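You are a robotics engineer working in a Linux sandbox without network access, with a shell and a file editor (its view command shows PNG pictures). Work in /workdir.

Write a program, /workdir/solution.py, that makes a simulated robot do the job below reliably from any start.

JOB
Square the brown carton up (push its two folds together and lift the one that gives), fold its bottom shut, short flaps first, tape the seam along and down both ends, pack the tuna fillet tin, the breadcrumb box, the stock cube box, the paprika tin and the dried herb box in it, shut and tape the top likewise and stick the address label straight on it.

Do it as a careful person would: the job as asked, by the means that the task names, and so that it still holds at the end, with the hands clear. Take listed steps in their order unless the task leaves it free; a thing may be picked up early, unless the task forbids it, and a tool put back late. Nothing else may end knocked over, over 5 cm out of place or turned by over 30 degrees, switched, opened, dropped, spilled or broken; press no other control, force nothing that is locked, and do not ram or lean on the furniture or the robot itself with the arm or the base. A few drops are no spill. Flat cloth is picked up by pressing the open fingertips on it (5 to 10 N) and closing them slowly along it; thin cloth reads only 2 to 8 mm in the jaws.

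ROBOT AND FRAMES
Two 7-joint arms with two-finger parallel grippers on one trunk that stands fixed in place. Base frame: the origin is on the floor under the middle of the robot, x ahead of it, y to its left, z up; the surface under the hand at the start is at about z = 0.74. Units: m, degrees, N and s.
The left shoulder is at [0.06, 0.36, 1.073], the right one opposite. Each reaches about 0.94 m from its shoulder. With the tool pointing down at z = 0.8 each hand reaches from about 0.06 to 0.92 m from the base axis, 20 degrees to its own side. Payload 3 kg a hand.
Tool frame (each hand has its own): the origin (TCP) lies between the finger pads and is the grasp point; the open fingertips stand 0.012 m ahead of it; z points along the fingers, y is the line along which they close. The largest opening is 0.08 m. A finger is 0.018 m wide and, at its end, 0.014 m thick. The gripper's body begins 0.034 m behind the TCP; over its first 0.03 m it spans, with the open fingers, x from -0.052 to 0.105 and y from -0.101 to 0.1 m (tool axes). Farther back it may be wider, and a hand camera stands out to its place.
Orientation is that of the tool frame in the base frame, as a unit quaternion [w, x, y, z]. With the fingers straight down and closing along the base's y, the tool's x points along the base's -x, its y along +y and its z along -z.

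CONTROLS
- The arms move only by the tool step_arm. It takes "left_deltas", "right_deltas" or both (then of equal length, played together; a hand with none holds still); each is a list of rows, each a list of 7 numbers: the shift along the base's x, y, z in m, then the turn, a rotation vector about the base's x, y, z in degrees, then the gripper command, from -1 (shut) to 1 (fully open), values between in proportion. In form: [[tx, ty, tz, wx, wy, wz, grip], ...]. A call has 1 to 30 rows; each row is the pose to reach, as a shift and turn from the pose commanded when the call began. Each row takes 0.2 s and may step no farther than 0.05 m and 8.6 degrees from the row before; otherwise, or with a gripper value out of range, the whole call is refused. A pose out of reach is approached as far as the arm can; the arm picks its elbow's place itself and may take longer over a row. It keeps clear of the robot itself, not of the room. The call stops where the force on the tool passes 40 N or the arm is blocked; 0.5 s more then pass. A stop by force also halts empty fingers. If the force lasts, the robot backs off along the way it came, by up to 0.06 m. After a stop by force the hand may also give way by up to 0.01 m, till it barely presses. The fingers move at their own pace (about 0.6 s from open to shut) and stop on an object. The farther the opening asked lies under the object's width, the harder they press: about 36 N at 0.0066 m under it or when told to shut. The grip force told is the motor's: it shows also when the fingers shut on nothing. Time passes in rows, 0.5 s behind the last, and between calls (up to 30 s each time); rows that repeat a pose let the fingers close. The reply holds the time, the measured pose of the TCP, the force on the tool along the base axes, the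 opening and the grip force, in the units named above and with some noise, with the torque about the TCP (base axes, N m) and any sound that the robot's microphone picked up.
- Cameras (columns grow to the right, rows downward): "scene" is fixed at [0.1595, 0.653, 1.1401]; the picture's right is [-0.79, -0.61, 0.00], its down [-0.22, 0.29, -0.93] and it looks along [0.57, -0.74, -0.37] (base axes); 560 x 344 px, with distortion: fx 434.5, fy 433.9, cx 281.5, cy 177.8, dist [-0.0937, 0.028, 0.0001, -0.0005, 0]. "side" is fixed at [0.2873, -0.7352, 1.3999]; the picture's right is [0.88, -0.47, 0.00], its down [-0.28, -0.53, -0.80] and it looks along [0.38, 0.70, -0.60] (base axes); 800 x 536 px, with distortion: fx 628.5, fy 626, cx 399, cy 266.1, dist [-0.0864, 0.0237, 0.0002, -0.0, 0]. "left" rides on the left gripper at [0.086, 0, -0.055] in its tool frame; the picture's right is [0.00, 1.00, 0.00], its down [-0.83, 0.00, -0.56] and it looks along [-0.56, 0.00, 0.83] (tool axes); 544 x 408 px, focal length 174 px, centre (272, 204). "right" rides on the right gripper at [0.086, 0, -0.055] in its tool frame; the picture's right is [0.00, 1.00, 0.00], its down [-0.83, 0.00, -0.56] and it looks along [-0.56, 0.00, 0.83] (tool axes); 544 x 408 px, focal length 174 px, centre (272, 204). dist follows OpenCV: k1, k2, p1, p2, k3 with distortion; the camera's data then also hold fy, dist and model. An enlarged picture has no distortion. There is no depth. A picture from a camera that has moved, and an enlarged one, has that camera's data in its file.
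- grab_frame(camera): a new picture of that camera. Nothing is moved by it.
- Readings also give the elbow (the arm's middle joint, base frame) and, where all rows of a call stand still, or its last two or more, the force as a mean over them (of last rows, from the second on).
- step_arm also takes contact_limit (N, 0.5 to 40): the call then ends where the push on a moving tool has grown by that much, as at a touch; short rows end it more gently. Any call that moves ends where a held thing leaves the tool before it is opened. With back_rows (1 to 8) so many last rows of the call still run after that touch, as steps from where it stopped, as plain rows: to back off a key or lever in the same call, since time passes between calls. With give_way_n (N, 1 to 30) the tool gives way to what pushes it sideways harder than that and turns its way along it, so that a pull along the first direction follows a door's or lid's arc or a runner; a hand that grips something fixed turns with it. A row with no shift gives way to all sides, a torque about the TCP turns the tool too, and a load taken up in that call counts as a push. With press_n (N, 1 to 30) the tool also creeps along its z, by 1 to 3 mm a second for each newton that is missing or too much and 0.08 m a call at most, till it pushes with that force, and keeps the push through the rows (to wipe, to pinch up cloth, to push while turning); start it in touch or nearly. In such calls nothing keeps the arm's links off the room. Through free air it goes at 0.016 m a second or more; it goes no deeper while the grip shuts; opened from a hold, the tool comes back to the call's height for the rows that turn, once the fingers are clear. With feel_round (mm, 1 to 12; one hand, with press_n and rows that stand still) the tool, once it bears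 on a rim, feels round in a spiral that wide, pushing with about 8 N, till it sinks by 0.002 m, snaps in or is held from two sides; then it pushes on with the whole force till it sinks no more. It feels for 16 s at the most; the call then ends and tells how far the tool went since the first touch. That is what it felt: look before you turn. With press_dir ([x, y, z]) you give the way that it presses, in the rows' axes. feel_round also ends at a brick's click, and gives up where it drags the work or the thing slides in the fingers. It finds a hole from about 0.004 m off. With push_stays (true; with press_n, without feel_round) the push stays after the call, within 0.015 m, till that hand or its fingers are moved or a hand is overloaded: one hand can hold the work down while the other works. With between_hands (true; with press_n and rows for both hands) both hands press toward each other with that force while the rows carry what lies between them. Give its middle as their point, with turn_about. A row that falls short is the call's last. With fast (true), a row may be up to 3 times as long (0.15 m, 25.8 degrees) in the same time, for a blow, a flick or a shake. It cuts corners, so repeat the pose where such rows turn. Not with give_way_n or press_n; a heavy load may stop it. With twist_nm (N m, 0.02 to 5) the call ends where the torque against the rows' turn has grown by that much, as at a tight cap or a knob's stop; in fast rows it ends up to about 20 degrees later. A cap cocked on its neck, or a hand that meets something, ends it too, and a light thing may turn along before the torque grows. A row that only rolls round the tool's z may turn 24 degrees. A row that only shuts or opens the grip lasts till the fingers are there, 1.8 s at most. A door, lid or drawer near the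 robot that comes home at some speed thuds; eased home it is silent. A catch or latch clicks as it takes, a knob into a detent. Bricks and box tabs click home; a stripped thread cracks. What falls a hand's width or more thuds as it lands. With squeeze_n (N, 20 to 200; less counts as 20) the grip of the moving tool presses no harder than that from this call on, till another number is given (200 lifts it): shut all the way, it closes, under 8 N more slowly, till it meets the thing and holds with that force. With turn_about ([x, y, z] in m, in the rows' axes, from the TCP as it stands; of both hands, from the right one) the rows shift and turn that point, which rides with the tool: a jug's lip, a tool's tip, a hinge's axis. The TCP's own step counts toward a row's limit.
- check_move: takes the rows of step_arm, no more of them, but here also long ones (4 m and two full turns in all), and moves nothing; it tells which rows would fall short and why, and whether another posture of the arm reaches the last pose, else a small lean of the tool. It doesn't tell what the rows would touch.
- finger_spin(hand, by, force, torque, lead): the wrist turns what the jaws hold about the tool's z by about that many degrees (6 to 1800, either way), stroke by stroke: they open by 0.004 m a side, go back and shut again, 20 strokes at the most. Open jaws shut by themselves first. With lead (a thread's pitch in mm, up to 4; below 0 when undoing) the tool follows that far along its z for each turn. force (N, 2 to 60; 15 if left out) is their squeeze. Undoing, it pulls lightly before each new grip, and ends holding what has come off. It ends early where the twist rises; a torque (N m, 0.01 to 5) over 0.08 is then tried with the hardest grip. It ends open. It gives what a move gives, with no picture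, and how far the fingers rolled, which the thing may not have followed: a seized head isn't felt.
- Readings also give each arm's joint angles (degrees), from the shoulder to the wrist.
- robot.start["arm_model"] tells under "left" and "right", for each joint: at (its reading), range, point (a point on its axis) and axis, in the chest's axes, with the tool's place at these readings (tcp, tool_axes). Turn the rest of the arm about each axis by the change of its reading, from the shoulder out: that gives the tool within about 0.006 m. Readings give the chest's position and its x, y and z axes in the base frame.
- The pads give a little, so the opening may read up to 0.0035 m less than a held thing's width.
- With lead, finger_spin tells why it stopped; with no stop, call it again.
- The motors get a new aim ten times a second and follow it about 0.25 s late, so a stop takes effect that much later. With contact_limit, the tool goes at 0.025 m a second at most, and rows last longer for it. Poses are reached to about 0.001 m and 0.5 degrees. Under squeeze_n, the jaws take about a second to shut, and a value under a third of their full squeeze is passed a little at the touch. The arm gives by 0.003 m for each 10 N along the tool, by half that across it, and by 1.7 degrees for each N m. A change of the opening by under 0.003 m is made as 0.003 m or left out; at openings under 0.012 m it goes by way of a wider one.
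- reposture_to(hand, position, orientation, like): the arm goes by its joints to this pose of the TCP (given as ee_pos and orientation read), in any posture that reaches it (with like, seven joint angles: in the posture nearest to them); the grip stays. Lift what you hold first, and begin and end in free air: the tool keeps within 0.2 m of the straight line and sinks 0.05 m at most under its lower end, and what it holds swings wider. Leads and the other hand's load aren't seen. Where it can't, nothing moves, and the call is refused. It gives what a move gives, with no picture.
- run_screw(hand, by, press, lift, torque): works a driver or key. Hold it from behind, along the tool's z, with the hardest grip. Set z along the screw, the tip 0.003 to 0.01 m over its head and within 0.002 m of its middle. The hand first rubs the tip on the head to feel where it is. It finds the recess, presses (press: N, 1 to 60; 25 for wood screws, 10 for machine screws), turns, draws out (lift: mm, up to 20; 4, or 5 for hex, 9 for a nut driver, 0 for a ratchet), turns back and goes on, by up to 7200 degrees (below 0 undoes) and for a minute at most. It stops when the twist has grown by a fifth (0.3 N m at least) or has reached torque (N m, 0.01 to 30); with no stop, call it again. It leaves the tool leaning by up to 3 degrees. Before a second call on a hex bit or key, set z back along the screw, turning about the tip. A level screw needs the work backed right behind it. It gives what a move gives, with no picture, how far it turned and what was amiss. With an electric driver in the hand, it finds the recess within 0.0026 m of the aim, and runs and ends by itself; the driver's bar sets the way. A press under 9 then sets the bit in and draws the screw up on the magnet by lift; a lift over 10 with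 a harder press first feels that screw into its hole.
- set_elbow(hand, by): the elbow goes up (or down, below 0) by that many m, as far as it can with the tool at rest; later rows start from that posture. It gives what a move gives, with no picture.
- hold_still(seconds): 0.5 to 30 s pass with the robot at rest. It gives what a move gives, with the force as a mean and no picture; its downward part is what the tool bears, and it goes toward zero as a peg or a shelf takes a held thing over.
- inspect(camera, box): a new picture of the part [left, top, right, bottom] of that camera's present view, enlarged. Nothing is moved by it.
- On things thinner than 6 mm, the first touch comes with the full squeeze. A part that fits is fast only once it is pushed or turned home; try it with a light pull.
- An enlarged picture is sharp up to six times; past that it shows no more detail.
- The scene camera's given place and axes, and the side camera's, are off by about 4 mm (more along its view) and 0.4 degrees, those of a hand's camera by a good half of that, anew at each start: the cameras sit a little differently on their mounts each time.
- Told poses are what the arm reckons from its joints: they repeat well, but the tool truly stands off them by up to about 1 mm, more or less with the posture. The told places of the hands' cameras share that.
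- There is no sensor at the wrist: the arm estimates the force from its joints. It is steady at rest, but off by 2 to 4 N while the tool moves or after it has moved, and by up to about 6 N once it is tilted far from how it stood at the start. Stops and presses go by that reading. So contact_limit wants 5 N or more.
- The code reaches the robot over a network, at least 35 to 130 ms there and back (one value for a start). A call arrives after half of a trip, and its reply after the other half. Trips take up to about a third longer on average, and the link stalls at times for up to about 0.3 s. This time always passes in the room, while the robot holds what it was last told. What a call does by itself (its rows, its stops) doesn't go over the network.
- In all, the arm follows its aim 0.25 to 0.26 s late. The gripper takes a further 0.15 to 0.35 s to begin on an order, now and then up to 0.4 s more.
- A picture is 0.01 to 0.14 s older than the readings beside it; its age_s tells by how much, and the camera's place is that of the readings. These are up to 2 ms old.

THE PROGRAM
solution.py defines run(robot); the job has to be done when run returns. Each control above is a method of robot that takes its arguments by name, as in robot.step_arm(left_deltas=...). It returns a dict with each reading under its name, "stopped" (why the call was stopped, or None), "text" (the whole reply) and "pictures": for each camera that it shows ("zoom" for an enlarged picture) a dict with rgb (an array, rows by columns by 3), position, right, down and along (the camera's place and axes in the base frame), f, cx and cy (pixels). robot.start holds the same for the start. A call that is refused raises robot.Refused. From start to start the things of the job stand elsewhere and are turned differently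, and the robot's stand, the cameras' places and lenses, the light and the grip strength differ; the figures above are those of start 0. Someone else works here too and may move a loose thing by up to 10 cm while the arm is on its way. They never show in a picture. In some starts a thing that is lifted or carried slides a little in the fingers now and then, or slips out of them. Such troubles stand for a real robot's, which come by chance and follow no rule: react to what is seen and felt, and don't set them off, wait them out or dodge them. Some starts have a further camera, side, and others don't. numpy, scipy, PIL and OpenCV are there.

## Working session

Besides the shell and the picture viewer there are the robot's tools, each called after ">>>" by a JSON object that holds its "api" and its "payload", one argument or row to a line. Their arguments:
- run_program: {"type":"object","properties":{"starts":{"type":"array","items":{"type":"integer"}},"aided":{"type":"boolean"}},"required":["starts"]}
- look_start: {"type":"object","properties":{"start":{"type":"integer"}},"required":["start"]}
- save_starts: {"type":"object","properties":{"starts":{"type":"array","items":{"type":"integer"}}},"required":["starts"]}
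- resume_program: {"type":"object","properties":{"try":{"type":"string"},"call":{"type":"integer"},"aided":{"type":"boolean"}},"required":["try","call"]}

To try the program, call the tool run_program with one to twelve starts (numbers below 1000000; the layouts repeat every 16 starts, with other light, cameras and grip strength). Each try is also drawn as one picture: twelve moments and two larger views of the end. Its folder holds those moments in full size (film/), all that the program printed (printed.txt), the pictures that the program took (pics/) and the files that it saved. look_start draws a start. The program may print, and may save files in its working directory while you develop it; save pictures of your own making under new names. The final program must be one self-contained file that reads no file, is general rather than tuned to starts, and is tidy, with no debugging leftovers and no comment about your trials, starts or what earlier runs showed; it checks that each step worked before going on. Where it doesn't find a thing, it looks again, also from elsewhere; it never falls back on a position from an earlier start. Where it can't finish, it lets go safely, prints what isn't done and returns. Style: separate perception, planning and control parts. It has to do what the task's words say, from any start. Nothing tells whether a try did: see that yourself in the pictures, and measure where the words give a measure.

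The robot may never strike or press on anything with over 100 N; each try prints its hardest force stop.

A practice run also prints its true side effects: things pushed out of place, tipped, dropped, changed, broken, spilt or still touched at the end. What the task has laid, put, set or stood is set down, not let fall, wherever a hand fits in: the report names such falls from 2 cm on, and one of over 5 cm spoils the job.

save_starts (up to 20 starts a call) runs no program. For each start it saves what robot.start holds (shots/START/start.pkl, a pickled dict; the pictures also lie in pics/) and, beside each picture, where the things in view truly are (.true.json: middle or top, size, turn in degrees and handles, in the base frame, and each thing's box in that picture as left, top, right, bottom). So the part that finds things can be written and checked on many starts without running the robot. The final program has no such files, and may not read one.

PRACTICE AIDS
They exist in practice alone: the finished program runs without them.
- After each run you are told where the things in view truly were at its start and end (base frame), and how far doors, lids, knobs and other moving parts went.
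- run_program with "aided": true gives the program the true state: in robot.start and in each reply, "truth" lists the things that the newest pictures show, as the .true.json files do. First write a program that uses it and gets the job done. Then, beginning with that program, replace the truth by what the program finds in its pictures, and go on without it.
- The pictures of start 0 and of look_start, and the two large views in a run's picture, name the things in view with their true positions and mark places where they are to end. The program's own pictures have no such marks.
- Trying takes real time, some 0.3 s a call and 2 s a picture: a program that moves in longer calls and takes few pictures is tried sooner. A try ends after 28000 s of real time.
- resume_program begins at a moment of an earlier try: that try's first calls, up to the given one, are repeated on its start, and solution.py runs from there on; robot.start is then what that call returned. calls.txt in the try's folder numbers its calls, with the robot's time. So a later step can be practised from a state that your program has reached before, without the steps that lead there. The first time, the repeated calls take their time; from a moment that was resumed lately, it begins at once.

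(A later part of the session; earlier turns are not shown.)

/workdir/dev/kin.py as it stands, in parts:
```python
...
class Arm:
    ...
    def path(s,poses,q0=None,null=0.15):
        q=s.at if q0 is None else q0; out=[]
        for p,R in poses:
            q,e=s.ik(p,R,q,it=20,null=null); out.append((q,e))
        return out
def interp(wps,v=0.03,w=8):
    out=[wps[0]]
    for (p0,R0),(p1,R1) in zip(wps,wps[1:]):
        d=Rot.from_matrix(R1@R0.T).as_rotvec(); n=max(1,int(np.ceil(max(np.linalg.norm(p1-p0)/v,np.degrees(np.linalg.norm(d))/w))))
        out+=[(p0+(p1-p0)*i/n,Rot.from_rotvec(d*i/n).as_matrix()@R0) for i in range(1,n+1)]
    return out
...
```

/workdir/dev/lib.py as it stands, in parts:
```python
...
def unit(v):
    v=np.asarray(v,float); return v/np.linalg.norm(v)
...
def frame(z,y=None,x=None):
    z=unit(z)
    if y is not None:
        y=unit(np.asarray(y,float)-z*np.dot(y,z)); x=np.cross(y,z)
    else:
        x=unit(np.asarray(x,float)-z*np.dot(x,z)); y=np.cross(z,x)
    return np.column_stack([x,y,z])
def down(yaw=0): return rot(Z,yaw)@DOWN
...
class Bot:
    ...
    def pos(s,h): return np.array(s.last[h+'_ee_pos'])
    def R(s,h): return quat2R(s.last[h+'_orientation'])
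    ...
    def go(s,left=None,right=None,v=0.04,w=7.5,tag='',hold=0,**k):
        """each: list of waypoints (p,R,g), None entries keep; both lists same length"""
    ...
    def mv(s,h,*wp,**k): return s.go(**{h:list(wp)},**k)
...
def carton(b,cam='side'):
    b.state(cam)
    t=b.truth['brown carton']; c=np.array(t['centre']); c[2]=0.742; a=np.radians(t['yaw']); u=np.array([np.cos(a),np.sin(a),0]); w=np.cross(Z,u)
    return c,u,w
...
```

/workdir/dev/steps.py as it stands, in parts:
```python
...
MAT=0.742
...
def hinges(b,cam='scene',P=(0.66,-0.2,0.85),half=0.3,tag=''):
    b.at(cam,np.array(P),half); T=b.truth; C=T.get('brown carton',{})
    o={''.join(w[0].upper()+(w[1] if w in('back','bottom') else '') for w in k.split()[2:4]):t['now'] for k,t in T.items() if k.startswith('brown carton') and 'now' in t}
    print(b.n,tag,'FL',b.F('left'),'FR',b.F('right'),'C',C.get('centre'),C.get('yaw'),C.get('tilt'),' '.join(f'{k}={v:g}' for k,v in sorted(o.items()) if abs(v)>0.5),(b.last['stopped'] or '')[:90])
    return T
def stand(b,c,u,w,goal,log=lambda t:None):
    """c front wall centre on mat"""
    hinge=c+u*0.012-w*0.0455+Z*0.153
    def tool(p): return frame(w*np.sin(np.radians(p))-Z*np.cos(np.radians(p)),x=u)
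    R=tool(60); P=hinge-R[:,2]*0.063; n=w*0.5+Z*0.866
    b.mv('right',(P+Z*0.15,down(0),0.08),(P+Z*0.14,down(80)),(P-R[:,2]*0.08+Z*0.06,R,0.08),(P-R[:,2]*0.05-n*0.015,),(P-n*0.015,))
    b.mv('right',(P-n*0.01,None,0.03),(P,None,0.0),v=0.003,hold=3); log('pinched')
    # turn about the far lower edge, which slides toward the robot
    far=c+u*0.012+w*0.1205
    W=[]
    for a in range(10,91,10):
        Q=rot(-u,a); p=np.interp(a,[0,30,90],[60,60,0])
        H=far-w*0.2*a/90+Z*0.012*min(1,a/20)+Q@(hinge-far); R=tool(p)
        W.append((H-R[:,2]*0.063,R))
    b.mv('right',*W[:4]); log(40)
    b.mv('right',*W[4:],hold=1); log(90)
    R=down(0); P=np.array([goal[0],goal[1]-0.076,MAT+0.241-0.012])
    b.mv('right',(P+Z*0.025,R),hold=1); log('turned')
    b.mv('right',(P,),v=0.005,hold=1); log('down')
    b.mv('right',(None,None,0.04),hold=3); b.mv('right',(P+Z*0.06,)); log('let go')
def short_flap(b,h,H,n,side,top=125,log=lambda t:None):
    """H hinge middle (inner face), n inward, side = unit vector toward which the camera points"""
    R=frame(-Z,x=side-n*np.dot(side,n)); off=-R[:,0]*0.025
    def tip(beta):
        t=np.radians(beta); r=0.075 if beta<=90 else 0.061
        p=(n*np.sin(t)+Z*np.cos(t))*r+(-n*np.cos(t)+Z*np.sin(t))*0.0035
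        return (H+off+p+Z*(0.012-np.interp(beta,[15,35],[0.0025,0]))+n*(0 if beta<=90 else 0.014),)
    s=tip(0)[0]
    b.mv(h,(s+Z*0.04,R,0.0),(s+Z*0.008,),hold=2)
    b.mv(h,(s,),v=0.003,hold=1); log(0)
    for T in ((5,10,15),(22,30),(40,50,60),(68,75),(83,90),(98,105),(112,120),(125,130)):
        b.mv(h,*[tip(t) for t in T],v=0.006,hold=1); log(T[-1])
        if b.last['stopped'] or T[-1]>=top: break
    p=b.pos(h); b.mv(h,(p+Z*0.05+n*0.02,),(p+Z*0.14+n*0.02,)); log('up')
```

>>> {"api": "resume_program", "payload": {
  "try": "022_start0",
  "call": 39,
  "aided": true
}}

```text
start 0: the program ran to its end; ended at 88 s after 23 calls; force stops 0; side effects: none; picture: runs/024_start0/film.png
truly, at the start (base frame, m): brown carton middle [0.739, -0.123, 0.744], turned -105.0 degrees; tuna fillet tin middle [0.571, 0.208, 0.753], turned 135.0 degrees; brown carton inside top [0.701, -0.113, 0.82], turned -105.0 degrees; breadcrumb box middle [0.733, 0.211, 0.756], turned 93.0 degrees; stock cube box middle [0.557, 0.097, 0.752], turned -92.0 degrees; paprika tin middle [0.637, 0.083, 0.755], turned -93.0 degrees; dried herb box middle [0.75, 0.07, 0.753], turned -89.0 degrees; address label middle [0.843, 0.168, 0.815], turned -107.0 degrees; brown carton back bottom flap middle [0.621, -0.247, 0.753], turned to 0.0 degrees (shut 90.0, open 0.0); brown carton right bottom flap middle [0.616, -0.282, 0.746], turned to -0.0 degrees (shut 90.0, open 0.0); brown carton front bottom flap middle [0.658, -0.102, 0.744], turned to 0.0 degrees (shut 90.0, open 0.0); slim hot pepper tuna can middle [0.605, 0.363, 0.768], turned -65.0 degrees; brown carton left bottom flap middle [0.671, -0.069, 0.75], turned to 0.0 degrees (shut 90.0, open 0.0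); brown carton back wall middle [0.702, -0.268, 0.753], turned to 178.0 degrees (shut 90.0, open 0.0); brown carton right wall middle [0.693, -0.302, 0.746], turned to 2.0 degrees (shut 90.0, open 0.0); slim sweet corn tuna can middle [0.605, 0.445, 0.768], turned -125.0 degrees
truly, at the end (base frame, m): brown carton middle [0.64, -0.11, 0.863], turned 175.0 degrees; tuna fillet tin middle [0.571, 0.208, 0.753], turned 135.0 degrees; brown carton inside top [0.634, -0.186, 0.903], turned 175.0 degrees; breadcrumb box middle [0.733, 0.211, 0.756], turned 93.0 degrees; stock cube box middle [0.557, 0.097, 0.752], turned -92.0 degrees; paprika tin middle [0.637, 0.083, 0.755], turned -93.0 degrees; dried herb box middle [0.75, 0.07, 0.753], turned -89.0 degrees; address label middle [0.843, 0.168, 0.815], turned -107.0 degrees; brown carton front bottom flap middle [0.64, -0.109, 0.947], turned to -1.2 degrees (shut 90.0, open 0.0); brown carton back bottom flap middle [0.619, -0.263, 0.947], turned to -1.2 degrees (shut 90.0, open 0.0); brown carton right bottom flap middle [0.554, -0.181, 0.919], turned to 68.2 degrees (shut 90.0, open 0.0); brown carton left bottom flap middle [0.741, -0.195, 0.943], turned to 0.0 degrees (shut 90.0, open 0.0); brown carton back wall middle [0.619, -0.262, 0.863], turned to 93.2 degrees (shut 90.0, open 0.0); brown carton left wall middle [0.741, -0.195, 0.863], turned to 86.8 degrees (shut 90.0, open 0.0); brown carton right wall middle [0.518, -0.176, 0.863], turned to 86.8 degrees (shut 90.0, open 0.0); brown carton front top flap middle [0.64, -0.109, 0.78], turned to -0.2 degrees (shut 90.0, open 0.0)
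truly, parts that move: brown carton back bottom flap turns from 90 (shut) to 0 (open) degrees: 0 at the start, -10.2 to 0.2 on the way, -1.2 at the end; brown carton right bottom flap turns from 90 (shut) to 0 (open) degrees: -0 at the start, -0 to 122.7 on the way, 68.2 at the end; brown carton front bottom flap turns from 90 (shut) to 0 (open) degrees: 0 at the start, -5.1 to 0.8 on the way, -1.2 at the end; brown carton left bottom flap turns from 90 (shut) to 0 (open) degrees: 0 at the start, 0 to 0 on the way, 0 at the end; brown carton back wall turns from 90 (shut) to 0 (open) degrees: 178 at the start, 90.5 to 178 on the way, 93.2 at the end; brown carton right wall turns from 90 (shut) to 0 (open) degrees: 2 at the start, 2 to 89.5 on the way, 86.8 at the end; brown carton left wall turns from 90 (shut) to 0 (open) degrees: 78.1 at the start, 77.8 to 87.5 on the way, 86.8 at the end; brown carton back top flap turns from 90 (shut) to 0 (open) degrees: -0 at the start, -0 to 2.5 on the way, 2.4 at the end
4 0 FL [-1.1  0.9 -1.4] FR [0.  0.5 8.7] C [0.67, -0.096, 0.863] -180.0 90 BaW=101.9 FBo=0.8 FT=1.2 RW=78.1 
6 15 FL [-1.1  0.9 -1.4] FR [-2.9  2.1  6.9] C [0.67, -0.096, 0.863] -180.0 90 BaBo=-0.6 BaW=101.9 FBo=0.8 LW=78.1 RBo=14.8 RW=78.1 
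8 30 FL [-0.5  1.2 -0.9] FR [-4.4  0.8  6.2] C [0.674, -0.097, 0.863] -180.0 90 BaBo=-3.5 BaW=102.2 FBo=0.8 LW=77.8 RBo=26.7 RW=77.8 
10 60 FL [-1.3  0.7  0.2] FR [1.2 2.1 6.3] C [0.672, -0.11, 0.863] 174.0 90 BaBo=-1.9 BaW=94.2 FBo=0.8 LW=85.8 RBo=56.9 RW=85.8 
12 75 FL [-1.2  1.4  0.2] FR [-1.   1.3  3.7] C [0.669, -0.112, 0.863] 173.0 90 BaBo=-1.6 BaW=93 FBo=0.8 LW=87 RBo=73.2 RW=87 
14 90 FL [-1.3  1.5  0.3] FR [-0.6  0.6  5.7] C [0.668, -0.113, 0.863] 173.0 90 BaBo=-5.1 BaW=92.5 LW=87.5 RBo=87.6 RW=87.5 
16 105 FL [-0.7  1.4  0.1] FR [-1.1 -0.3  6.8] C [0.667, -0.114, 0.863] 173.0 90 BaBo=-9 BaW=92.2 FBo=-1.4 RBo=101.1 RW=87.8 
18 120 FL [-0.7  1.4  0. ] FR [ 1.8 -0.8  8.6] C [0.666, -0.115, 0.863] 173.0 90 BaBo=-9.7 BaT=2.5 BaW=91.4 FBo=-3.5 RBo=114.5 RW=88.6 
20 130 FL [-0.7  1.4  0. ] FR [ 3.9 -0.3 10.8] C [0.665, -0.116, 0.864] 172.0 90 BaBo=-10.2 BaT=2.4 BaW=90.5 FBo=-5.1 RBo=122.7 RW=89.5 
22 up FL [-1.5  1.7 -0.3] FR [0.3 0.3 0.9] C [0.64, -0.11, 0.863] 175.0 90 BaBo=-1.2 BaW=93.2 FBo=-1.2 LW=86.8 RBo=68.2 RW=86.8 
    STATE  BaBoF=-1.2 BaW=93.2 C[0.64, -0.11, 0.863] yaw175.0 tilt90 FBoF=-1.2 FTF=-0.2 LBoF=0 LW=86.8 RBoF=68.2 RW=86.8
```

```bash
cd /workdir
python3 - <<'E'
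s=open('/workdir/dev/steps.py').read()
s=s.replace("R=down(0); P=np.array([goal[0],goal[1]-0.076,MAT+0.241-0.012])","R=down(6); P=np.array([goal[0],goal[1]-0.076,MAT+0.241-0.010])")
s=s[:s.index('def short_flap')]+'''def gather(b,P=(0.67,-0.17,0.87)):
    T={}
    for cam in('scene','side'):
        b.at(cam,np.array(P),0.3); T.update(b.truth)
    return T
def upright(b):
    """centre (xy of the tube's axis, z of the walls' middle), long axis a (toward +x), skew direction of short walls s (toward +y)"""
    T=gather(b); C=T['brown carton']; f=np.array(C['centre'])
    k=np.array(T['brown carton back wall']['centre']); m=(f+k)/2
    y=np.radians(C['yaw']); a=np.array([np.cos(y),np.sin(y),0]); a=a*np.sign(a[0])
    s=unit((f-k)*[1,1,0]); s=s*np.sign(s[1])
    print('   upright',m,np.degrees(np.arctan2(a[1],a[0])).round(1),np.degrees(np.arccos(a@s)).round(1),{n[13:]:t['now'] for n,t in T.items() if 'flap' in n and abs(t['now'])>3})
    return m,a,s
def short_flap(b,h,H,n,a,side,top=130,log=lambda t:None):
    """H hinge middle (inner face), n inward, a long axis, side = unit vector toward which the camera points"""
    m=unit(n+a*np.sign(a@n)); R=frame(-Z,x=side-m*np.dot(side,m)); s=np.cross(Z,n); off=-s*np.sign(s@side)*0.027
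    def tip(beta,pre=1):
        t=np.radians(beta); r=0.075 if beta<=90 else 0.061
        p=(n*np.sin(t)+Z*np.cos(t))*r+(-n*np.cos(t)+Z*np.sin(t))*0.0035
        return (H+off+p+Z*(0.012-pre*np.interp(beta,[15,35],[0.0025,0]))+n*(0 if beta<=90 else 0.014),)
    s0=tip(0)[0]
    b.mv(h,(s0+Z*0.04,R,0.0),(s0+Z*0.008,),hold=2)
    b.mv(h,(s0,),*[tip(t) for t in (5,10,15,22,30,40,50,60,70,80,90,100,110,120,130,135) if t<=top],v=0.006,hold=1); log(top)
    b.mv(h,*[tip(t) for t in (120,110,100,90,80,70,60)],v=0.012)
    p=b.cmd[h][0]; b.mv(h,(p+Z*0.09,)); log('up')
def long_flaps(b,m,a,hz,start=0,log=lambda t:None):
    s=np.cross(Z,a); W={}
    for h,sg in(('left',1),('right',-1)):
        o=s*sg; R=frame(-Z*np.cos(np.radians(32))-o*np.sin(np.radians(32)),x=o); H=np.array([m[0],m[1],hz])+o*0.075
        def at(beta,r,gap=0.0):
            t=np.radians(beta); p=(-o*np.sin(t)+Z*np.cos(t))*r+(o*np.cos(t)+Z*np.sin(t))*(0.0035+gap+max(0,0.018*np.sin(t-np.radians(58))))
            return (H+p-R@np.array([-0.009,0,0.012]),R,0.05)
        p=at(start,0.06,0.015)
        W[h]=[[(p[0]+Z*0.08+o*0.03,R,0.05),p],[at(t,np.interp(t,[30,90],[0.06,0.048])) for t in range(start,91,10)],[at(t,0.05) for t in(70,50,35,20)],[(at(20,0.06)[0]+o*0.12+Z*0.08,)]]
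    for i,v in enumerate((0.04,0.008,0.015,0.04)):
        b.go(W['left'][i],W['right'][i],v=v,hold=2 if i==1 else 0); log(i)
'''
open('/workdir/dev/steps.py','w').write(s)
E
cat > solution.py <<'E'
import sys; sys.path.insert(0,'/workdir/dev')
from steps import *
def run(robot):
    b=Bot(robot); b.verbose=False; log=lambda t: hinges(b,tag=t)
    c,u,w=carton(b,'scene')
    stand(b,c,u,w,(0.665,-0.17))
    b.mv('right',(b.pos('right')+Z*0.03,down(80)))
    for e in (-1,1):
        m,a,s=upright(b); n=np.cross(Z,s); n=-e*n*np.sign(n@a)
        short_flap(b,'right',m+a*e*0.11+Z*0.042,n,a,-Y,135,log)
    m,a,s=upright(b)
    b.mv('right',(b.pos('right')-Y*0.1,))
    b.mv('left',(np.array([0.65,0.05,1.08]),down(-80)))
    long_flaps(b,m,a,m[2]+0.0455,0,log)
    upright(b)
E
```

```text
(no output)
```

>>> {"api": "resume_program", "payload": {
  "try": "020_start0",
  "call": 22,
  "aided": true
}}

```text
start 0: the program ran to its end; ended at 108 s after 43 calls; force stops 0; side effects: none; picture: runs/025_start0/film.png
truly, at the start (base frame, m): brown carton middle [0.739, -0.123, 0.744], turned -105.0 degrees; tuna fillet tin middle [0.571, 0.208, 0.753], turned 135.0 degrees; brown carton inside top [0.701, -0.113, 0.82], turned -105.0 degrees; breadcrumb box middle [0.733, 0.211, 0.756], turned 93.0 degrees; stock cube box middle [0.557, 0.097, 0.752], turned -92.0 degrees; paprika tin middle [0.637, 0.083, 0.755], turned -93.0 degrees; dried herb box middle [0.75, 0.07, 0.753], turned -89.0 degrees; address label middle [0.843, 0.168, 0.815], turned -107.0 degrees; brown carton back bottom flap middle [0.621, -0.247, 0.753], turned to 0.0 degrees (shut 90.0, open 0.0); brown carton right bottom flap middle [0.616, -0.282, 0.746], turned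 to -0.0 degrees (shut 90.0, open 0.0); brown carton front bottom flap middle [0.658, -0.102, 0.744], turned to 0.0 degrees (shut 90.0, open 0.0); slim hot pepper tuna can middle [0.605, 0.363, 0.768], turned -65.0 degrees; brown carton left bottom flap middle [0.671, -0.069, 0.75], turned to 0.0 degrees (shut 90.0, open 0.0); brown carton back wall middle [0.702, -0.268, 0.753], turned to 178.0 degrees (shut 90.0, open 0.0); brown carton right wall middle [0.693, -0.302, 0.746], turned to 2.0 degrees (shut 90.0, open 0.0); slim sweet corn tuna can middle [0.605, 0.445, 0.768], turned -125.0 degrees
truly, at the end (base frame, m): brown carton middle [0.636, -0.067, 0.863], turned 178.0 degrees; tuna fillet tin middle [0.571, 0.208, 0.753], turned 135.0 degrees; brown carton inside top [0.634, -0.143, 0.903], turned 178.0 degrees; breadcrumb box middle [0.733, 0.211, 0.756], turned 93.0 degrees; stock cube box middle [0.557, 0.097, 0.752], turned -92.0 degrees; paprika tin middle [0.637, 0.083, 0.755], turned -93.0 degrees; dried herb box middle [0.75, 0.07, 0.753], turned -89.0 degrees; address label middle [0.843, 0.168, 0.815], turned -107.0 degrees; brown carton front bottom flap middle [0.636, -0.066, 0.947], turned to -0.7 degrees (shut 90.0, open 0.0); brown carton left bottom flap middle [0.742, -0.147, 0.943], turned to -0.3 degrees (shut 90.0, open 0.0); brown carton back bottom flap middle [0.624, -0.221, 0.947], turned to -1.2 degrees (shut 90.0, open 0.0); brown carton right bottom flap middle [0.555, -0.143, 0.914], turned to 76.9 degrees (shut 90.0, open 0.0); brown carton left wall middle [0.742, -0.147, 0.863], turned to 87.2 degrees (shut 90.0, open 0.0); brown carton back wall middle [0.624, -0.22, 0.863], turned to 92.8 degrees (shut 90.0, open 0.0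); brown carton right wall middle [0.518, -0.14, 0.863], turned to 87.2 degrees (shut 90.0, open 0.0)
truly, parts that move: brown carton back bottom flap turns from 90 (shut) to 0 (open) degrees: 0 at the start, -13.1 to 0.4 on the way, -1.2 at the end; brown carton right bottom flap turns from 90 (shut) to 0 (open) degrees: -0 at the start, -0 to 127.6 on the way, 76.9 at the end; brown carton front bottom flap turns from 90 (shut) to 0 (open) degrees: 0 at the start, -5.2 to 0.8 on the way, -0.7 at the end; brown carton left bottom flap turns from 90 (shut) to 0 (open) degrees: 0 at the start, -0.3 to 0 on the way, -0.3 at the end; brown carton back wall turns from 90 (shut) to 0 (open) degrees: 178 at the start, 91.8 to 178 on the way, 92.8 at the end; brown carton right wall turns from 90 (shut) to 0 (open) degrees: 2 at the start, 2 to 88.2 on the way, 87.2 at the end; brown carton right top flap turns from 90 (shut) to 0 (open) degrees: -0 at the start, -0 to -0 on the way, 0 at the end; brown carton back top flap turns from 90 (shut) to 0 (open) degrees: 0 at the start, 0 to 1.2 on the way, 1.2 at the end
ght bottom flap': 126.6, 'front bottom flap': -5.2, 'back bottom flap': -11.0}
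   SHORT 23 ['right hand out of reach, approached as far as the arm can: row 6 (row 6: the arm is stretched; short by 0.019 m and 0.0 degrees)'] [[13.8, 48.7, 6.0, 28.2, -4.6, 103.4, -72.6]]
26 135 FL [-0.2  1.2 -0.4] FR [ 0.1  0.7 -0.8] C [0.766, -0.108, 1.027] 179.0 91 BaBo=-10.9 BaT=1.2 BaW=91.9 FBo=-5.2 RBo=127.5 RW=88.1 
29 up FL [ 0.3  1.8 -0.6] FR [-0.2 -0.2 -2.2] C [0.763, -0.108, 1.198] 179.0 91 BaBo=-10.9 BaT=1.2 BaW=91.9 FBo=-5.2 RBo=127.6 RW=88.1 
   upright [ 0.7595 -0.1845  1.197 ] -1.0 88.4 {'right bottom flap': 127.6, 'front bottom flap': -5.2, 'back bottom flap': -10.9}
   SHORT 34 ['left hand out of reach, approached as far as the arm can: row 5 (row 5: the arm is stretched; short by 0.01 m and 1.0 degrees)', 'right hand out of reach, approached as far as the arm can: row 5 (row 5: the arm is stretched; short by 0.018 m and 3.0 degrees)'] [[18.5, 46.5, 19.9, 27.1, -0.2, 98.6, -54.4], [-0.7, 41.2, 5.0, 24.2, 12.6, 113.2, -80.9]]
35 0 FL [-0.6  1.3  0. ] FR [-0.2  1.1  0. ] C [0.636, -0.067, 0.863] 178.0 90 BaBo=-1.2 BaW=92.8 FBo=-0.7 LW=87.2 RBo=76.9 RW=87.2 short
   SHORT 36 ['left hand out of reach, approached as far as the arm can: row 1 (row 1: the arm is stretched; short by 0.007 m and 1.0 degrees)'] [[18.3, 45.8, 19.9, 28.5, 0.0, 98.0, -54.5], [-1.3, 40.3, 5.4, 25.9, 13.5, 112.2, -81.0]]
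37 1 FL [ 0.  -0.2 -0.7] FR [-1.2  0.7 -1.3] C [0.636, -0.067, 0.863] 178.0 90 BaBo=-1.2 BaW=92.8 FBo=-0.7 LW=87.2 RBo=76.9 RW=87.2 short
   SHORT 38 ['left hand out of reach, approached as far as the arm can: row 1 (row 1: the arm is stretched; short by 0.009 m and 1.0 degrees)'] [[18.5, 46.3, 20.2, 27.7, 0.4, 97.4, -54.2], [-1.5, 41.4, 6.5, 24.6, 14.2, 112.3, -80.1]]
39 2 FL [-0.8  0.8 -0.1] FR [-0.7  0.3  0. ] C [0.636, -0.067, 0.863] 178.0 90 BaBo=-1.2 BaW=92.8 FBo=-0.7 LW=87.2 RBo=76.9 RW=87.2 short
   SHORT 40 ['left hand out of reach, approached as far as the arm can: row 1 (row 1: the arm is stretched; short by 0.038 m and 0.0 degrees)', 'right hand out of reach, approached as far as the arm can: row 1 (row 1: the arm is stretched; short by 0.032 m and 0.0 degrees)'] [[17.5, 44.0, 20.3, 32.1, 1.0, 95.4, -54.4], [-1.7, 41.4, 6.7, 24.6, 14.0, 112.2, -80.2]]
41 3 FL [-0.3  0.6  0. ] FR [-0.5  1.9 -1.1] C [0.636, -0.067, 0.863] 178.0 90 BaBo=-1.2 BaW=92.8 FBo=-0.7 LW=87.2 RBo=76.9 RW=87.2 short
   upright [ 0.63   -0.1435  0.863 ] -2.0 87.5 {'right bottom flap': 76.9}
```

```bash
cd /workdir
cat runs/025_start0/calls.txt | sed -n 22,36p; cat >> dev/steps.py <<'E'
def splay(b,m,a,hz,tops=(70,),log=lambda t:None,tilt=20):
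    s=np.cross(Z,a); tl=np.radians(tilt)
    def at(sg,beta,r=0.058,gap=0.0):
        o=s*sg; R=frame(-Z*np.cos(tl)-o*np.sin(tl),x=o); H=np.array([m[0],m[1],hz])+o*0.075
        t=np.radians(beta); n=-o*np.cos(t)+Z*np.sin(t)
        e=0.009 if beta<90-tilt else -0.009
        return (H+(o*np.sin(t)+Z*np.cos(t))*r+n*gap-R@np.array([e,0,0.012]),R,0.05)
    def go(f,**k): b.go(f(1),f(-1),**k)
    go(lambda g:[(at(g,0,gap=0.012)[0]+Z*0.07,)+at(g,0)[1:],at(g,0,gap=0.012)])
    cur=0
    for top in tops:
        go(lambda g:[at(g,t,0.058 if t<90-tilt else 0.05) for t in list(range(cur,top,10))+[top]],v=0.008,hold=1); log(top)
        cur=max(0,int(0.73*top-45))
        go(lambda g:[at(g,t,0.055) for t in range(top-10,cur-1,-10)],v=0.015,hold=1); log('rest')
        if b.last['stopped']: break
    go(lambda g:[(b.cmd['left' if g>0 else 'right'][0]+Z*0.08+s*g*0.02,)])
E
cat > solution.py <<'E'
import sys; sys.path.insert(0,'/workdir/dev')
from steps import *
def run(robot):
    b=Bot(robot); b.verbose=False; log=lambda t: hinges(b,tag=t)
    b.go((np.array([0.65,0.05,1.08]),down(-80)),(b.pos('right')+Z*0.03-Y*0.05,down(80)))
    m,a,s=upright(b)
    splay(b,m,a,m[2]+0.0455,(60,90,120,135,150),log)
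    upright(b)
E
```

```text
22 40.1 s grab_frame
23 40.1 s grab_frame
24 45.1 s step_arm
25 49.7 s step_arm
26 52.0 s step_arm
27 53.7 s step_arm
28 56.5 s step_arm
29 59.5 s step_arm
30 61.3 s step_arm
31 63.6 s step_arm
32 64.6 s step_arm
33 67.1 s step_arm
34 67.2 s inspect
35 67.3 s inspect
36 69.3 s step_arm
```

>>> {"api": "resume_program", "payload": {
  "try": "025_start0",
  "call": 32,
  "aided": true
}}

```text
start 0: the program ran to its end; ended at 107 s after 27 calls; force stops 0; side effects: none; picture: runs/026_start0/film.png
truly, at the start (base frame, m): brown carton middle [0.739, -0.123, 0.744], turned -105.0 degrees; tuna fillet tin middle [0.571, 0.208, 0.753], turned 135.0 degrees; brown carton inside top [0.701, -0.113, 0.82], turned -105.0 degrees; breadcrumb box middle [0.733, 0.211, 0.756], turned 93.0 degrees; stock cube box middle [0.557, 0.097, 0.752], turned -92.0 degrees; paprika tin middle [0.637, 0.083, 0.755], turned -93.0 degrees; dried herb box middle [0.75, 0.07, 0.753], turned -89.0 degrees; address label middle [0.843, 0.168, 0.815], turned -107.0 degrees; brown carton back bottom flap middle [0.621, -0.247, 0.753], turned to 0.0 degrees (shut 90.0, open 0.0); brown carton right bottom flap middle [0.616, -0.282, 0.746], turned to -0.0 degrees (shut 90.0, open 0.0); brown carton front bottom flap middle [0.658, -0.102, 0.744], turned to 0.0 degrees (shut 90.0, open 0.0); slim hot pepper tuna can middle [0.605, 0.363, 0.768], turned -65.0 degrees; brown carton left bottom flap middle [0.671, -0.069, 0.75], turned to 0.0 degrees (shut 90.0, open 0.0); brown carton back wall middle [0.702, -0.268, 0.753], turned to 178.0 degrees (shut 90.0, open 0.0); brown carton right wall middle [0.693, -0.302, 0.746], turned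 to 2.0 degrees (shut 90.0, open 0.0); slim sweet corn tuna can middle [0.605, 0.445, 0.768], turned -125.0 degrees
truly, at the end (base frame, m): brown carton middle [0.67, -0.095, 0.863], turned -174.0 degrees; tuna fillet tin middle [0.571, 0.208, 0.753], turned 135.0 degrees; brown carton inside top [0.678, -0.171, 0.903], turned -174.0 degrees; breadcrumb box middle [0.733, 0.211, 0.756], turned 93.0 degrees; stock cube box middle [0.557, 0.097, 0.752], turned -92.0 degrees; paprika tin middle [0.637, 0.083, 0.755], turned -93.0 degrees; dried herb box middle [0.75, 0.07, 0.753], turned -89.0 degrees; address label middle [0.843, 0.168, 0.815], turned -107.0 degrees; brown carton back bottom flap middle [0.66, -0.285, 0.916], turned to -79.8 degrees (shut 90.0, open 0.0); brown carton front bottom flap middle [0.666, -0.058, 0.916], turned to -79.9 degrees (shut 90.0, open 0.0); brown carton back wall middle [0.656, -0.248, 0.863], turned to 101.9 degrees (shut 90.0, open 0.0); brown carton right bottom flap middle [0.552, -0.183, 0.943], turned to -0.0 degrees (shut 90.0, open 0.0); brown carton left bottom flap middle [0.774, -0.16, 0.943], turned to 0.0 degrees (shut 90.0, open 0.0); brown carton right wall middle [0.552, -0.183, 0.863], turned to 78.1 degrees (shut 90.0, open 0.0); brown carton left wall middle [0.774, -0.16, 0.863], turned to 78.1 degrees (shut 90.0, open 0.0); brown carton back top flap middle [0.656, -0.248, 0.78], turned to 0.7 degrees (shut 90.0, open 0.0)
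truly, parts that move: brown carton back bottom flap turns from 90 (shut) to 0 (open) degrees: 0 at the start, -149.6 to 0.4 on the way, -79.8 at the end; brown carton right bottom flap turns from 90 (shut) to 0 (open) degrees: -0 at the start, -0 to -0 on the way, -0 at the end; brown carton front bottom flap turns from 90 (shut) to 0 (open) degrees: 0 at the start, -150.6 to 0.8 on the way, -79.9 at the end; brown carton left bottom flap turns from 90 (shut) to 0 (open) degrees: 0 at the start, 0 to 0 on the way, 0 at the end; brown carton back wall turns from 90 (shut) to 0 (open) degrees: 178 at the start, 99.4 to 178 on the way, 101.9 at the end; brown carton right wall turns from 90 (shut) to 0 (open) degrees: 2 at the start, 2 to 80.6 on the way, 78.1 at the end; brown carton right top flap turns from 90 (shut) to 0 (open) degrees: -0 at the start, -0 to -0 on the way, 0 at the end; brown carton back top flap turns from 90 (shut) to 0 (open) degrees: 0 at the start, -0.3 to 0.7 on the way, 0.7 at the end
   upright [ 0.663  -0.1715  0.863 ] 6.0 78.0 {}
6 60 FL [-2.  -3.4  4.7] FR [-0.9  4.5  5. ] C [0.669, -0.096, 0.863] -174.0 90 BaBo=-60 BaT=0.7 BaW=100.9 FBo=-59 LW=79.1 
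8 rest FL [-0.4  0.6  0.6] FR [-1.  -1.4 -0.3] C [0.669, -0.096, 0.863] -174.0 90 BaBo=-28.3 BaW=100.9 FBo=-27.7 LW=79.1 RW=79.1 
10 90 FL [-1.8 -2.6  4.5] FR [-0.6  3.2  4.4] C [0.669, -0.095, 0.863] -175.0 90 BaBo=-96.9 BaW=99.7 FBo=-95.2 FT=1.3 RW=80.3 
12 rest FL [-0.5  0.7 -0.4] FR [ 1.   0.8 -1. ] C [0.669, -0.094, 0.863] -175.0 90 BaBo=-49.3 BaW=99.9 FBo=-48.3 LW=80.1 RW=80.1 
14 120 FL [-1.5  0.8  6.7] FR [0.9 1.8 7.3] C [0.669, -0.095, 0.863] -175.0 90 BaBo=-120.9 BaT=0.6 BaW=99.7 FBo=-120.3 LW=80.3 RW=80.3 
16 rest FL [-1.1  0.7  0.4] FR [ 0.3 -0.9 -1.5] C [0.669, -0.095, 0.863] -174.0 90 BaBo=-62.3 BaW=100.7 FBo=-61.9 RW=79.3 
18 135 FL [-2.4  1.6  5.8] FR [-0.4 -1.   5. ] C [0.67, -0.095, 0.863] -174.0 90 BaBo=-135.4 BaW=100.5 FBo=-135.6 LW=79.5 RW=79.5 
20 rest FL [-1.7 -0.3 -0.8] FR [-0.4 -0.1 -0.4] C [0.669, -0.094, 0.863] -174.0 90 BaBo=-71.7 BaW=101.2 FBo=-71.6 RW=78.8 
22 150 FL [-1.4  2.8  5.1] FR [ 1.1 -1.9  4.3] C [0.67, -0.095, 0.863] -174.0 90 BaBo=-149.6 BaW=101.2 FBo=-150.6 FT=0.7 LW=78.8 RW=78.8 
24 rest FL [-0.8 -0.1 -0.2] FR [-1.3  1.1 -1.1] C [0.67, -0.095, 0.863] -174.0 90 BaBo=-82.6 BaT=0.7 BaW=101.9 FBo=-81.1 RW=78.1 
   upright [ 0.663  -0.1715  0.863 ] 6.0 78.8 {'back bottom flap': -79.8, 'front bottom flap': -79.9}
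```

```bash
cd /workdir
cat > solution.py <<'E'
import sys; sys.path.insert(0,'/workdir/dev')
from steps import *
def run(robot):
    b=Bot(robot); b.verbose=False; log=lambda t: hinges(b,tag=t)
    b.go((np.array([0.65,0.05,1.08]),down(-80)),(b.pos('right')+Z*0.03-Y*0.05,down(80)))
    m,a,s=upright(b)
    splay(b,m,a,m[2]+0.0455,(65,))
    b.mv('left',(np.array([0.6,0.2,1.1]),))
    for e in (-1,1):
        m,a,s=upright(b); n=np.cross(Z,s); n=-e*n*np.sign(n@a)
        short_flap(b,'right',m+a*e*0.11+Z*0.042,n,a,-Y,135,log)
    m,a,s=upright(b)
    b.mv('right',(b.pos('right')-Y*0.15,))
    long_flaps(b,m,a,m[2]+0.0455,-30,log)
    upright(b)
E
```

```text
(no output)
```

>>> {"api": "resume_program", "payload": {
  "try": "025_start0",
  "call": 32,
  "aided": true
}}

```text
start 0: the program ran to its end; ended at 120 s after 39 calls; force stops 2, the hardest at 48 N; side effects: none; picture: runs/027_start0/film.png
truly, at the start (base frame, m): brown carton middle [0.739, -0.123, 0.744], turned -105.0 degrees; tuna fillet tin middle [0.571, 0.208, 0.753], turned 135.0 degrees; brown carton inside top [0.701, -0.113, 0.82], turned -105.0 degrees; breadcrumb box middle [0.733, 0.211, 0.756], turned 93.0 degrees; stock cube box middle [0.557, 0.097, 0.752], turned -92.0 degrees; paprika tin middle [0.637, 0.083, 0.755], turned -93.0 degrees; dried herb box middle [0.75, 0.07, 0.753], turned -89.0 degrees; address label middle [0.843, 0.168, 0.815], turned -107.0 degrees; brown carton back bottom flap middle [0.621, -0.247, 0.753], turned to 0.0 degrees (shut 90.0, open 0.0); brown carton right bottom flap middle [0.616, -0.282, 0.746], turned to -0.0 degrees (shut 90.0, open 0.0); brown carton front bottom flap middle [0.658, -0.102, 0.744], turned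 to 0.0 degrees (shut 90.0, open 0.0); slim hot pepper tuna can middle [0.605, 0.363, 0.768], turned -65.0 degrees; brown carton left bottom flap middle [0.671, -0.069, 0.75], turned to 0.0 degrees (shut 90.0, open 0.0); brown carton back wall middle [0.702, -0.268, 0.753], turned to 178.0 degrees (shut 90.0, open 0.0); brown carton right wall middle [0.693, -0.302, 0.746], turned to 2.0 degrees (shut 90.0, open 0.0); slim sweet corn tuna can middle [0.605, 0.445, 0.768], turned -125.0 degrees
truly, at the end (base frame, m): brown carton middle [0.677, -0.114, 0.863], turned -180.0 degrees; tuna fillet tin middle [0.571, 0.208, 0.753], turned 135.0 degrees; breadcrumb box middle [0.733, 0.211, 0.756], turned 93.0 degrees; stock cube box middle [0.557, 0.097, 0.752], turned -92.0 degrees; paprika tin middle [0.637, 0.083, 0.755], turned -93.0 degrees; dried herb box middle [0.75, 0.07, 0.753], turned -89.0 degrees; address label middle [0.843, 0.168, 0.815], turned -107.0 degrees; brown carton back bottom flap middle [0.676, -0.271, 0.947], turned to -4.8 degrees (shut 90.0, open 0.0); brown carton front bottom flap middle [0.677, -0.111, 0.947], turned to -4.7 degrees (shut 90.0, open 0.0); brown carton back wall middle [0.676, -0.268, 0.863], turned to 90.9 degrees (shut 90.0, open 0.0); brown carton right bottom flap middle [0.6, -0.192, 0.919], turned to 68.5 degrees (shut 90.0, open 0.0); brown carton left bottom flap middle [0.753, -0.19, 0.919], turned to 68.3 degrees (shut 90.0, open 0.0); brown carton right wall middle [0.565, -0.192, 0.863], turned to 89.1 degrees (shut 90.0, open 0.0); brown carton left wall middle [0.788, -0.19, 0.863], turned to 89.1 degrees (shut 90.0, open 0.0); brown carton back top flap middle [0.676, -0.268, 0.78], turned to -0.4 degrees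 (shut 90.0, open 0.0); brown carton front top flap middle [0.677, -0.115, 0.78], turned to 1.1 degrees (shut 90.0, open 0.0)
truly, parts that move: brown carton back bottom flap turns from 90 (shut) to 0 (open) degrees: 0 at the start, -65.3 to 7.2 on the way, -4.8 at the end; brown carton right bottom flap turns from 90 (shut) to 0 (open) degrees: -0 at the start, -0 to 132.1 on the way, 68.5 at the end; brown carton front bottom flap turns from 90 (shut) to 0 (open) degrees: 0 at the start, -64.5 to 7.2 on the way, -4.7 at the end; brown carton left bottom flap turns from 90 (shut) to 0 (open) degrees: 0 at the start, 0 to 131.6 on the way, 68.3 at the end; brown carton back wall turns from 90 (shut) to 0 (open) degrees: 178 at the start, 90.1 to 178 on the way, 90.9 at the end; brown carton right wall turns from 90 (shut) to 0 (open) degrees: 2 at the start, 2 to 89.9 on the way, 89.1 at the end; brown carton left wall turns from 90 (shut) to 0 (open) degrees: 77.6 at the start, 77.6 to 89.9 on the way, 89.1 at the end; brown carton back top flap turns from 90 (shut) to 0 (open) degrees: 0.1 at the start, -0.4 to 1 on the way, -0.4 at the end
   upright [ 0.663  -0.1715  0.863 ] 6.0 78.0 {}
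   upright [ 0.6635 -0.1735  0.863 ] 6.0 79.1 {'back bottom flap': -31.0, 'front bottom flap': -30.7}
14 135 FL [-1.9  1.  -0.2] FR [ 1.6 -0.5  3.9] C [0.668, -0.109, 0.863] -180.0 90 BaBo=-31.1 BaT=0.6 BaW=92.8 FBo=-30.6 RBo=132.1 RW=87.2 
17 up FL [-1.4  1.5  0.4] FR [ 0.5 -0.3 -1.1] C [0.666, -0.109, 0.863] -179.0 90 BaBo=-31 BaW=92.6 FBo=-30.6 LW=87.4 RBo=68.7 RW=87.4 
   upright [ 0.6635 -0.186   0.863 ] 1.0 87.1 {'right bottom flap': 68.7, 'front bottom flap': -30.6, 'back bottom flap': -31.0}
23 135 FL [-0.9  0.1 -0.5] FR [-2.7  1.9  5. ] C [0.665, -0.11, 0.863] -179.0 90 BaBo=-31 BaW=92.5 FBo=-30.5 FT=0.7 LBo=131.6 LW=87.5 RBo=86.5 
26 up FL [ 0.8  0.3 -1.5] FR [ 0.1  0.7 -1.5] C [0.666, -0.11, 0.863] -179.0 90 BaBo=-31 BaW=92.6 FBo=-30.5 LBo=68.4 LW=87.4 RBo=68.6 RW=87.4 
   upright [ 0.6635 -0.187   0.863 ] 1.0 87.1 {'front bottom flap': -30.5, 'left bottom flap': 68.4, 'back bottom flap': -31.0, 'right bottom flap': 68.6}
31 0 FL [-0.1  0.3 -0.2] FR [ 1.4  0.6 -1.1] C [0.666, -0.11, 0.863] -179.0 90 BaBo=-31 BaT=0.7 BaW=92.6 FBo=-30.5 FT=0.7 LBo=68.4 RBo=68.6 RW=87.4 
33 1 FL [-1.2  3.3  1.2] FR [ 1.2 -1.4  0. ] C [0.678, -0.113, 0.864] -180.0 90 BaBo=7.2 BaW=90.1 FBo=7.2 LBo=68.3 LW=89.9 RBo=68.5 RW=89.9 stopped in row 15 (left hand): the force on the tool passed its limit at 48 N (the reading
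35 2 FL [-1.9  4.3  2.1] FR [ 1.3 -4.7 -0.2] C [0.681, -0.115, 0.863] 180.0 90 BaBo=7.2 BaW=90.1 FBo=7.2 FT=1.1 LBo=68.4 LW=89.9 RBo=68.6 RW=89.9 stopped in row 3 (left hand): the force on the tool passed its limit at 46 N (the readings
37 3 FL [-1.4 -0.2  0.5] FR [ 0.1  1.4 -0.3] C [0.677, -0.114, 0.863] -180.0 90 BaBo=-4.8 BaW=90.9 FBo=-4.7 LBo=68.3 LW=89.1 RBo=68.5 RW=89.1 
   upright [ 0.6765 -0.191   0.863 ] 0.0 89.6 {'back bottom flap': -4.8, 'front bottom flap': -4.7, 'right bottom flap': 68.5, 'left bottom flap': 68.3}
```

```bash
cd /workdir
python3 - <<'E'
s=open('/workdir/dev/steps.py').read()
s=s.replace("def short_flap(b,h,H,n,a,side,top=130,log=lambda t:None):","def short_flap(b,h,H,n,a,side,top=130,log=lambda t:None,e=0.02):").replace("np.sign(s@side)*0.027","np.sign(s@side)*e")
s+='''
def long_flap(b,h,m,a,hz,start,tilt=45,log=lambda t:None):
    o=np.cross(Z,a)*(1 if h=='left' else -1); tl=np.radians(tilt)
    R=frame(-Z*np.cos(tl)-o*np.sin(tl),x=o); H=np.array([m[0],m[1],hz])+o*0.075
    def at(beta,r,gap=0.0):
        t=np.radians(beta); p=(-o*np.sin(t)+Z*np.cos(t))*r+(o*np.cos(t)+Z*np.sin(t))*(0.0035+gap+max(0,0.018*np.sin(t-np.radians(90-tilt))))
        return (H+p-R@np.array([-0.009,0,0.012]),R,0.06)
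    p=at(start-18,0.06)
    b.mv(h,(p[0]+Z*0.12+o*0.05,R,0.06),(p[0]+o*0.05,),p)
    b.mv(h,*[at(t,0.06) for t in range(int(start)-10,30,10)],at(30,0.06),v=0.012,hold=1); log(30)
    b.mv(h,*[at(t,0.06) for t in range(40,81,10)],at(90,0.06),v=0.008,hold=1); log(90)
    return at
def close_long(b,m,a,hz,start,log=lambda t:None):
    s=np.cross(Z,a); P=np.array([m[0],m[1],hz+0.012])-s*0.04; R=frame(-Z,x=-s)
    b.mv('right',(P+Z*0.1,R,0.08),(P+Z*0.04,)); b.mv('right',(P-Z*0.001,),v=0.008,hold=1); log('held')
    atl=long_flap(b,'left',m,a,hz,start,45,log)
    b.mv('right',(P+Z*0.12,),(P+Z*0.12-s*0.15,)); log('out')
    atr=long_flap(b,'right',m,a,hz,start,45,log)
    b.go([atl(t,0.06) for t in(75,60,45,30)],[atr(t,0.06) for t in(75,60,45,30)],v=0.015)
    b.go((b.cmd['left'][0]+s*0.08+Z*0.08,),(b.cmd['right'][0]-s*0.08+Z*0.08,)); log('free')
'''
open('/workdir/dev/steps.py','w').write(s)
E
cat > solution.py <<'E'
import sys; sys.path.insert(0,'/workdir/dev')
from steps import *
def run(robot):
    b=Bot(robot); b.verbose=False; log=lambda t: hinges(b,tag=t)
    b.go((np.array([0.65,0.05,1.08]),down(-80)),(b.pos('right')+Z*0.03-Y*0.05,down(80)))
    m,a,s=upright(b)
    splay(b,m,a,m[2]+0.0455,(80,))
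    b.mv('left',(np.array([0.6,0.2,1.1]),))
    for e in (-1,1):
        m,a,s=upright(b); n=np.cross(Z,s); n=-e*n*np.sign(n@a)
        short_flap(b,'right',m+a*e*0.11+Z*0.042,n,a,-Y,125,log)
    m,a,s=upright(b)
    close_long(b,m,a,m[2]+0.0455,-42,log)
    upright(b)
E
```

```text
(no output)
```

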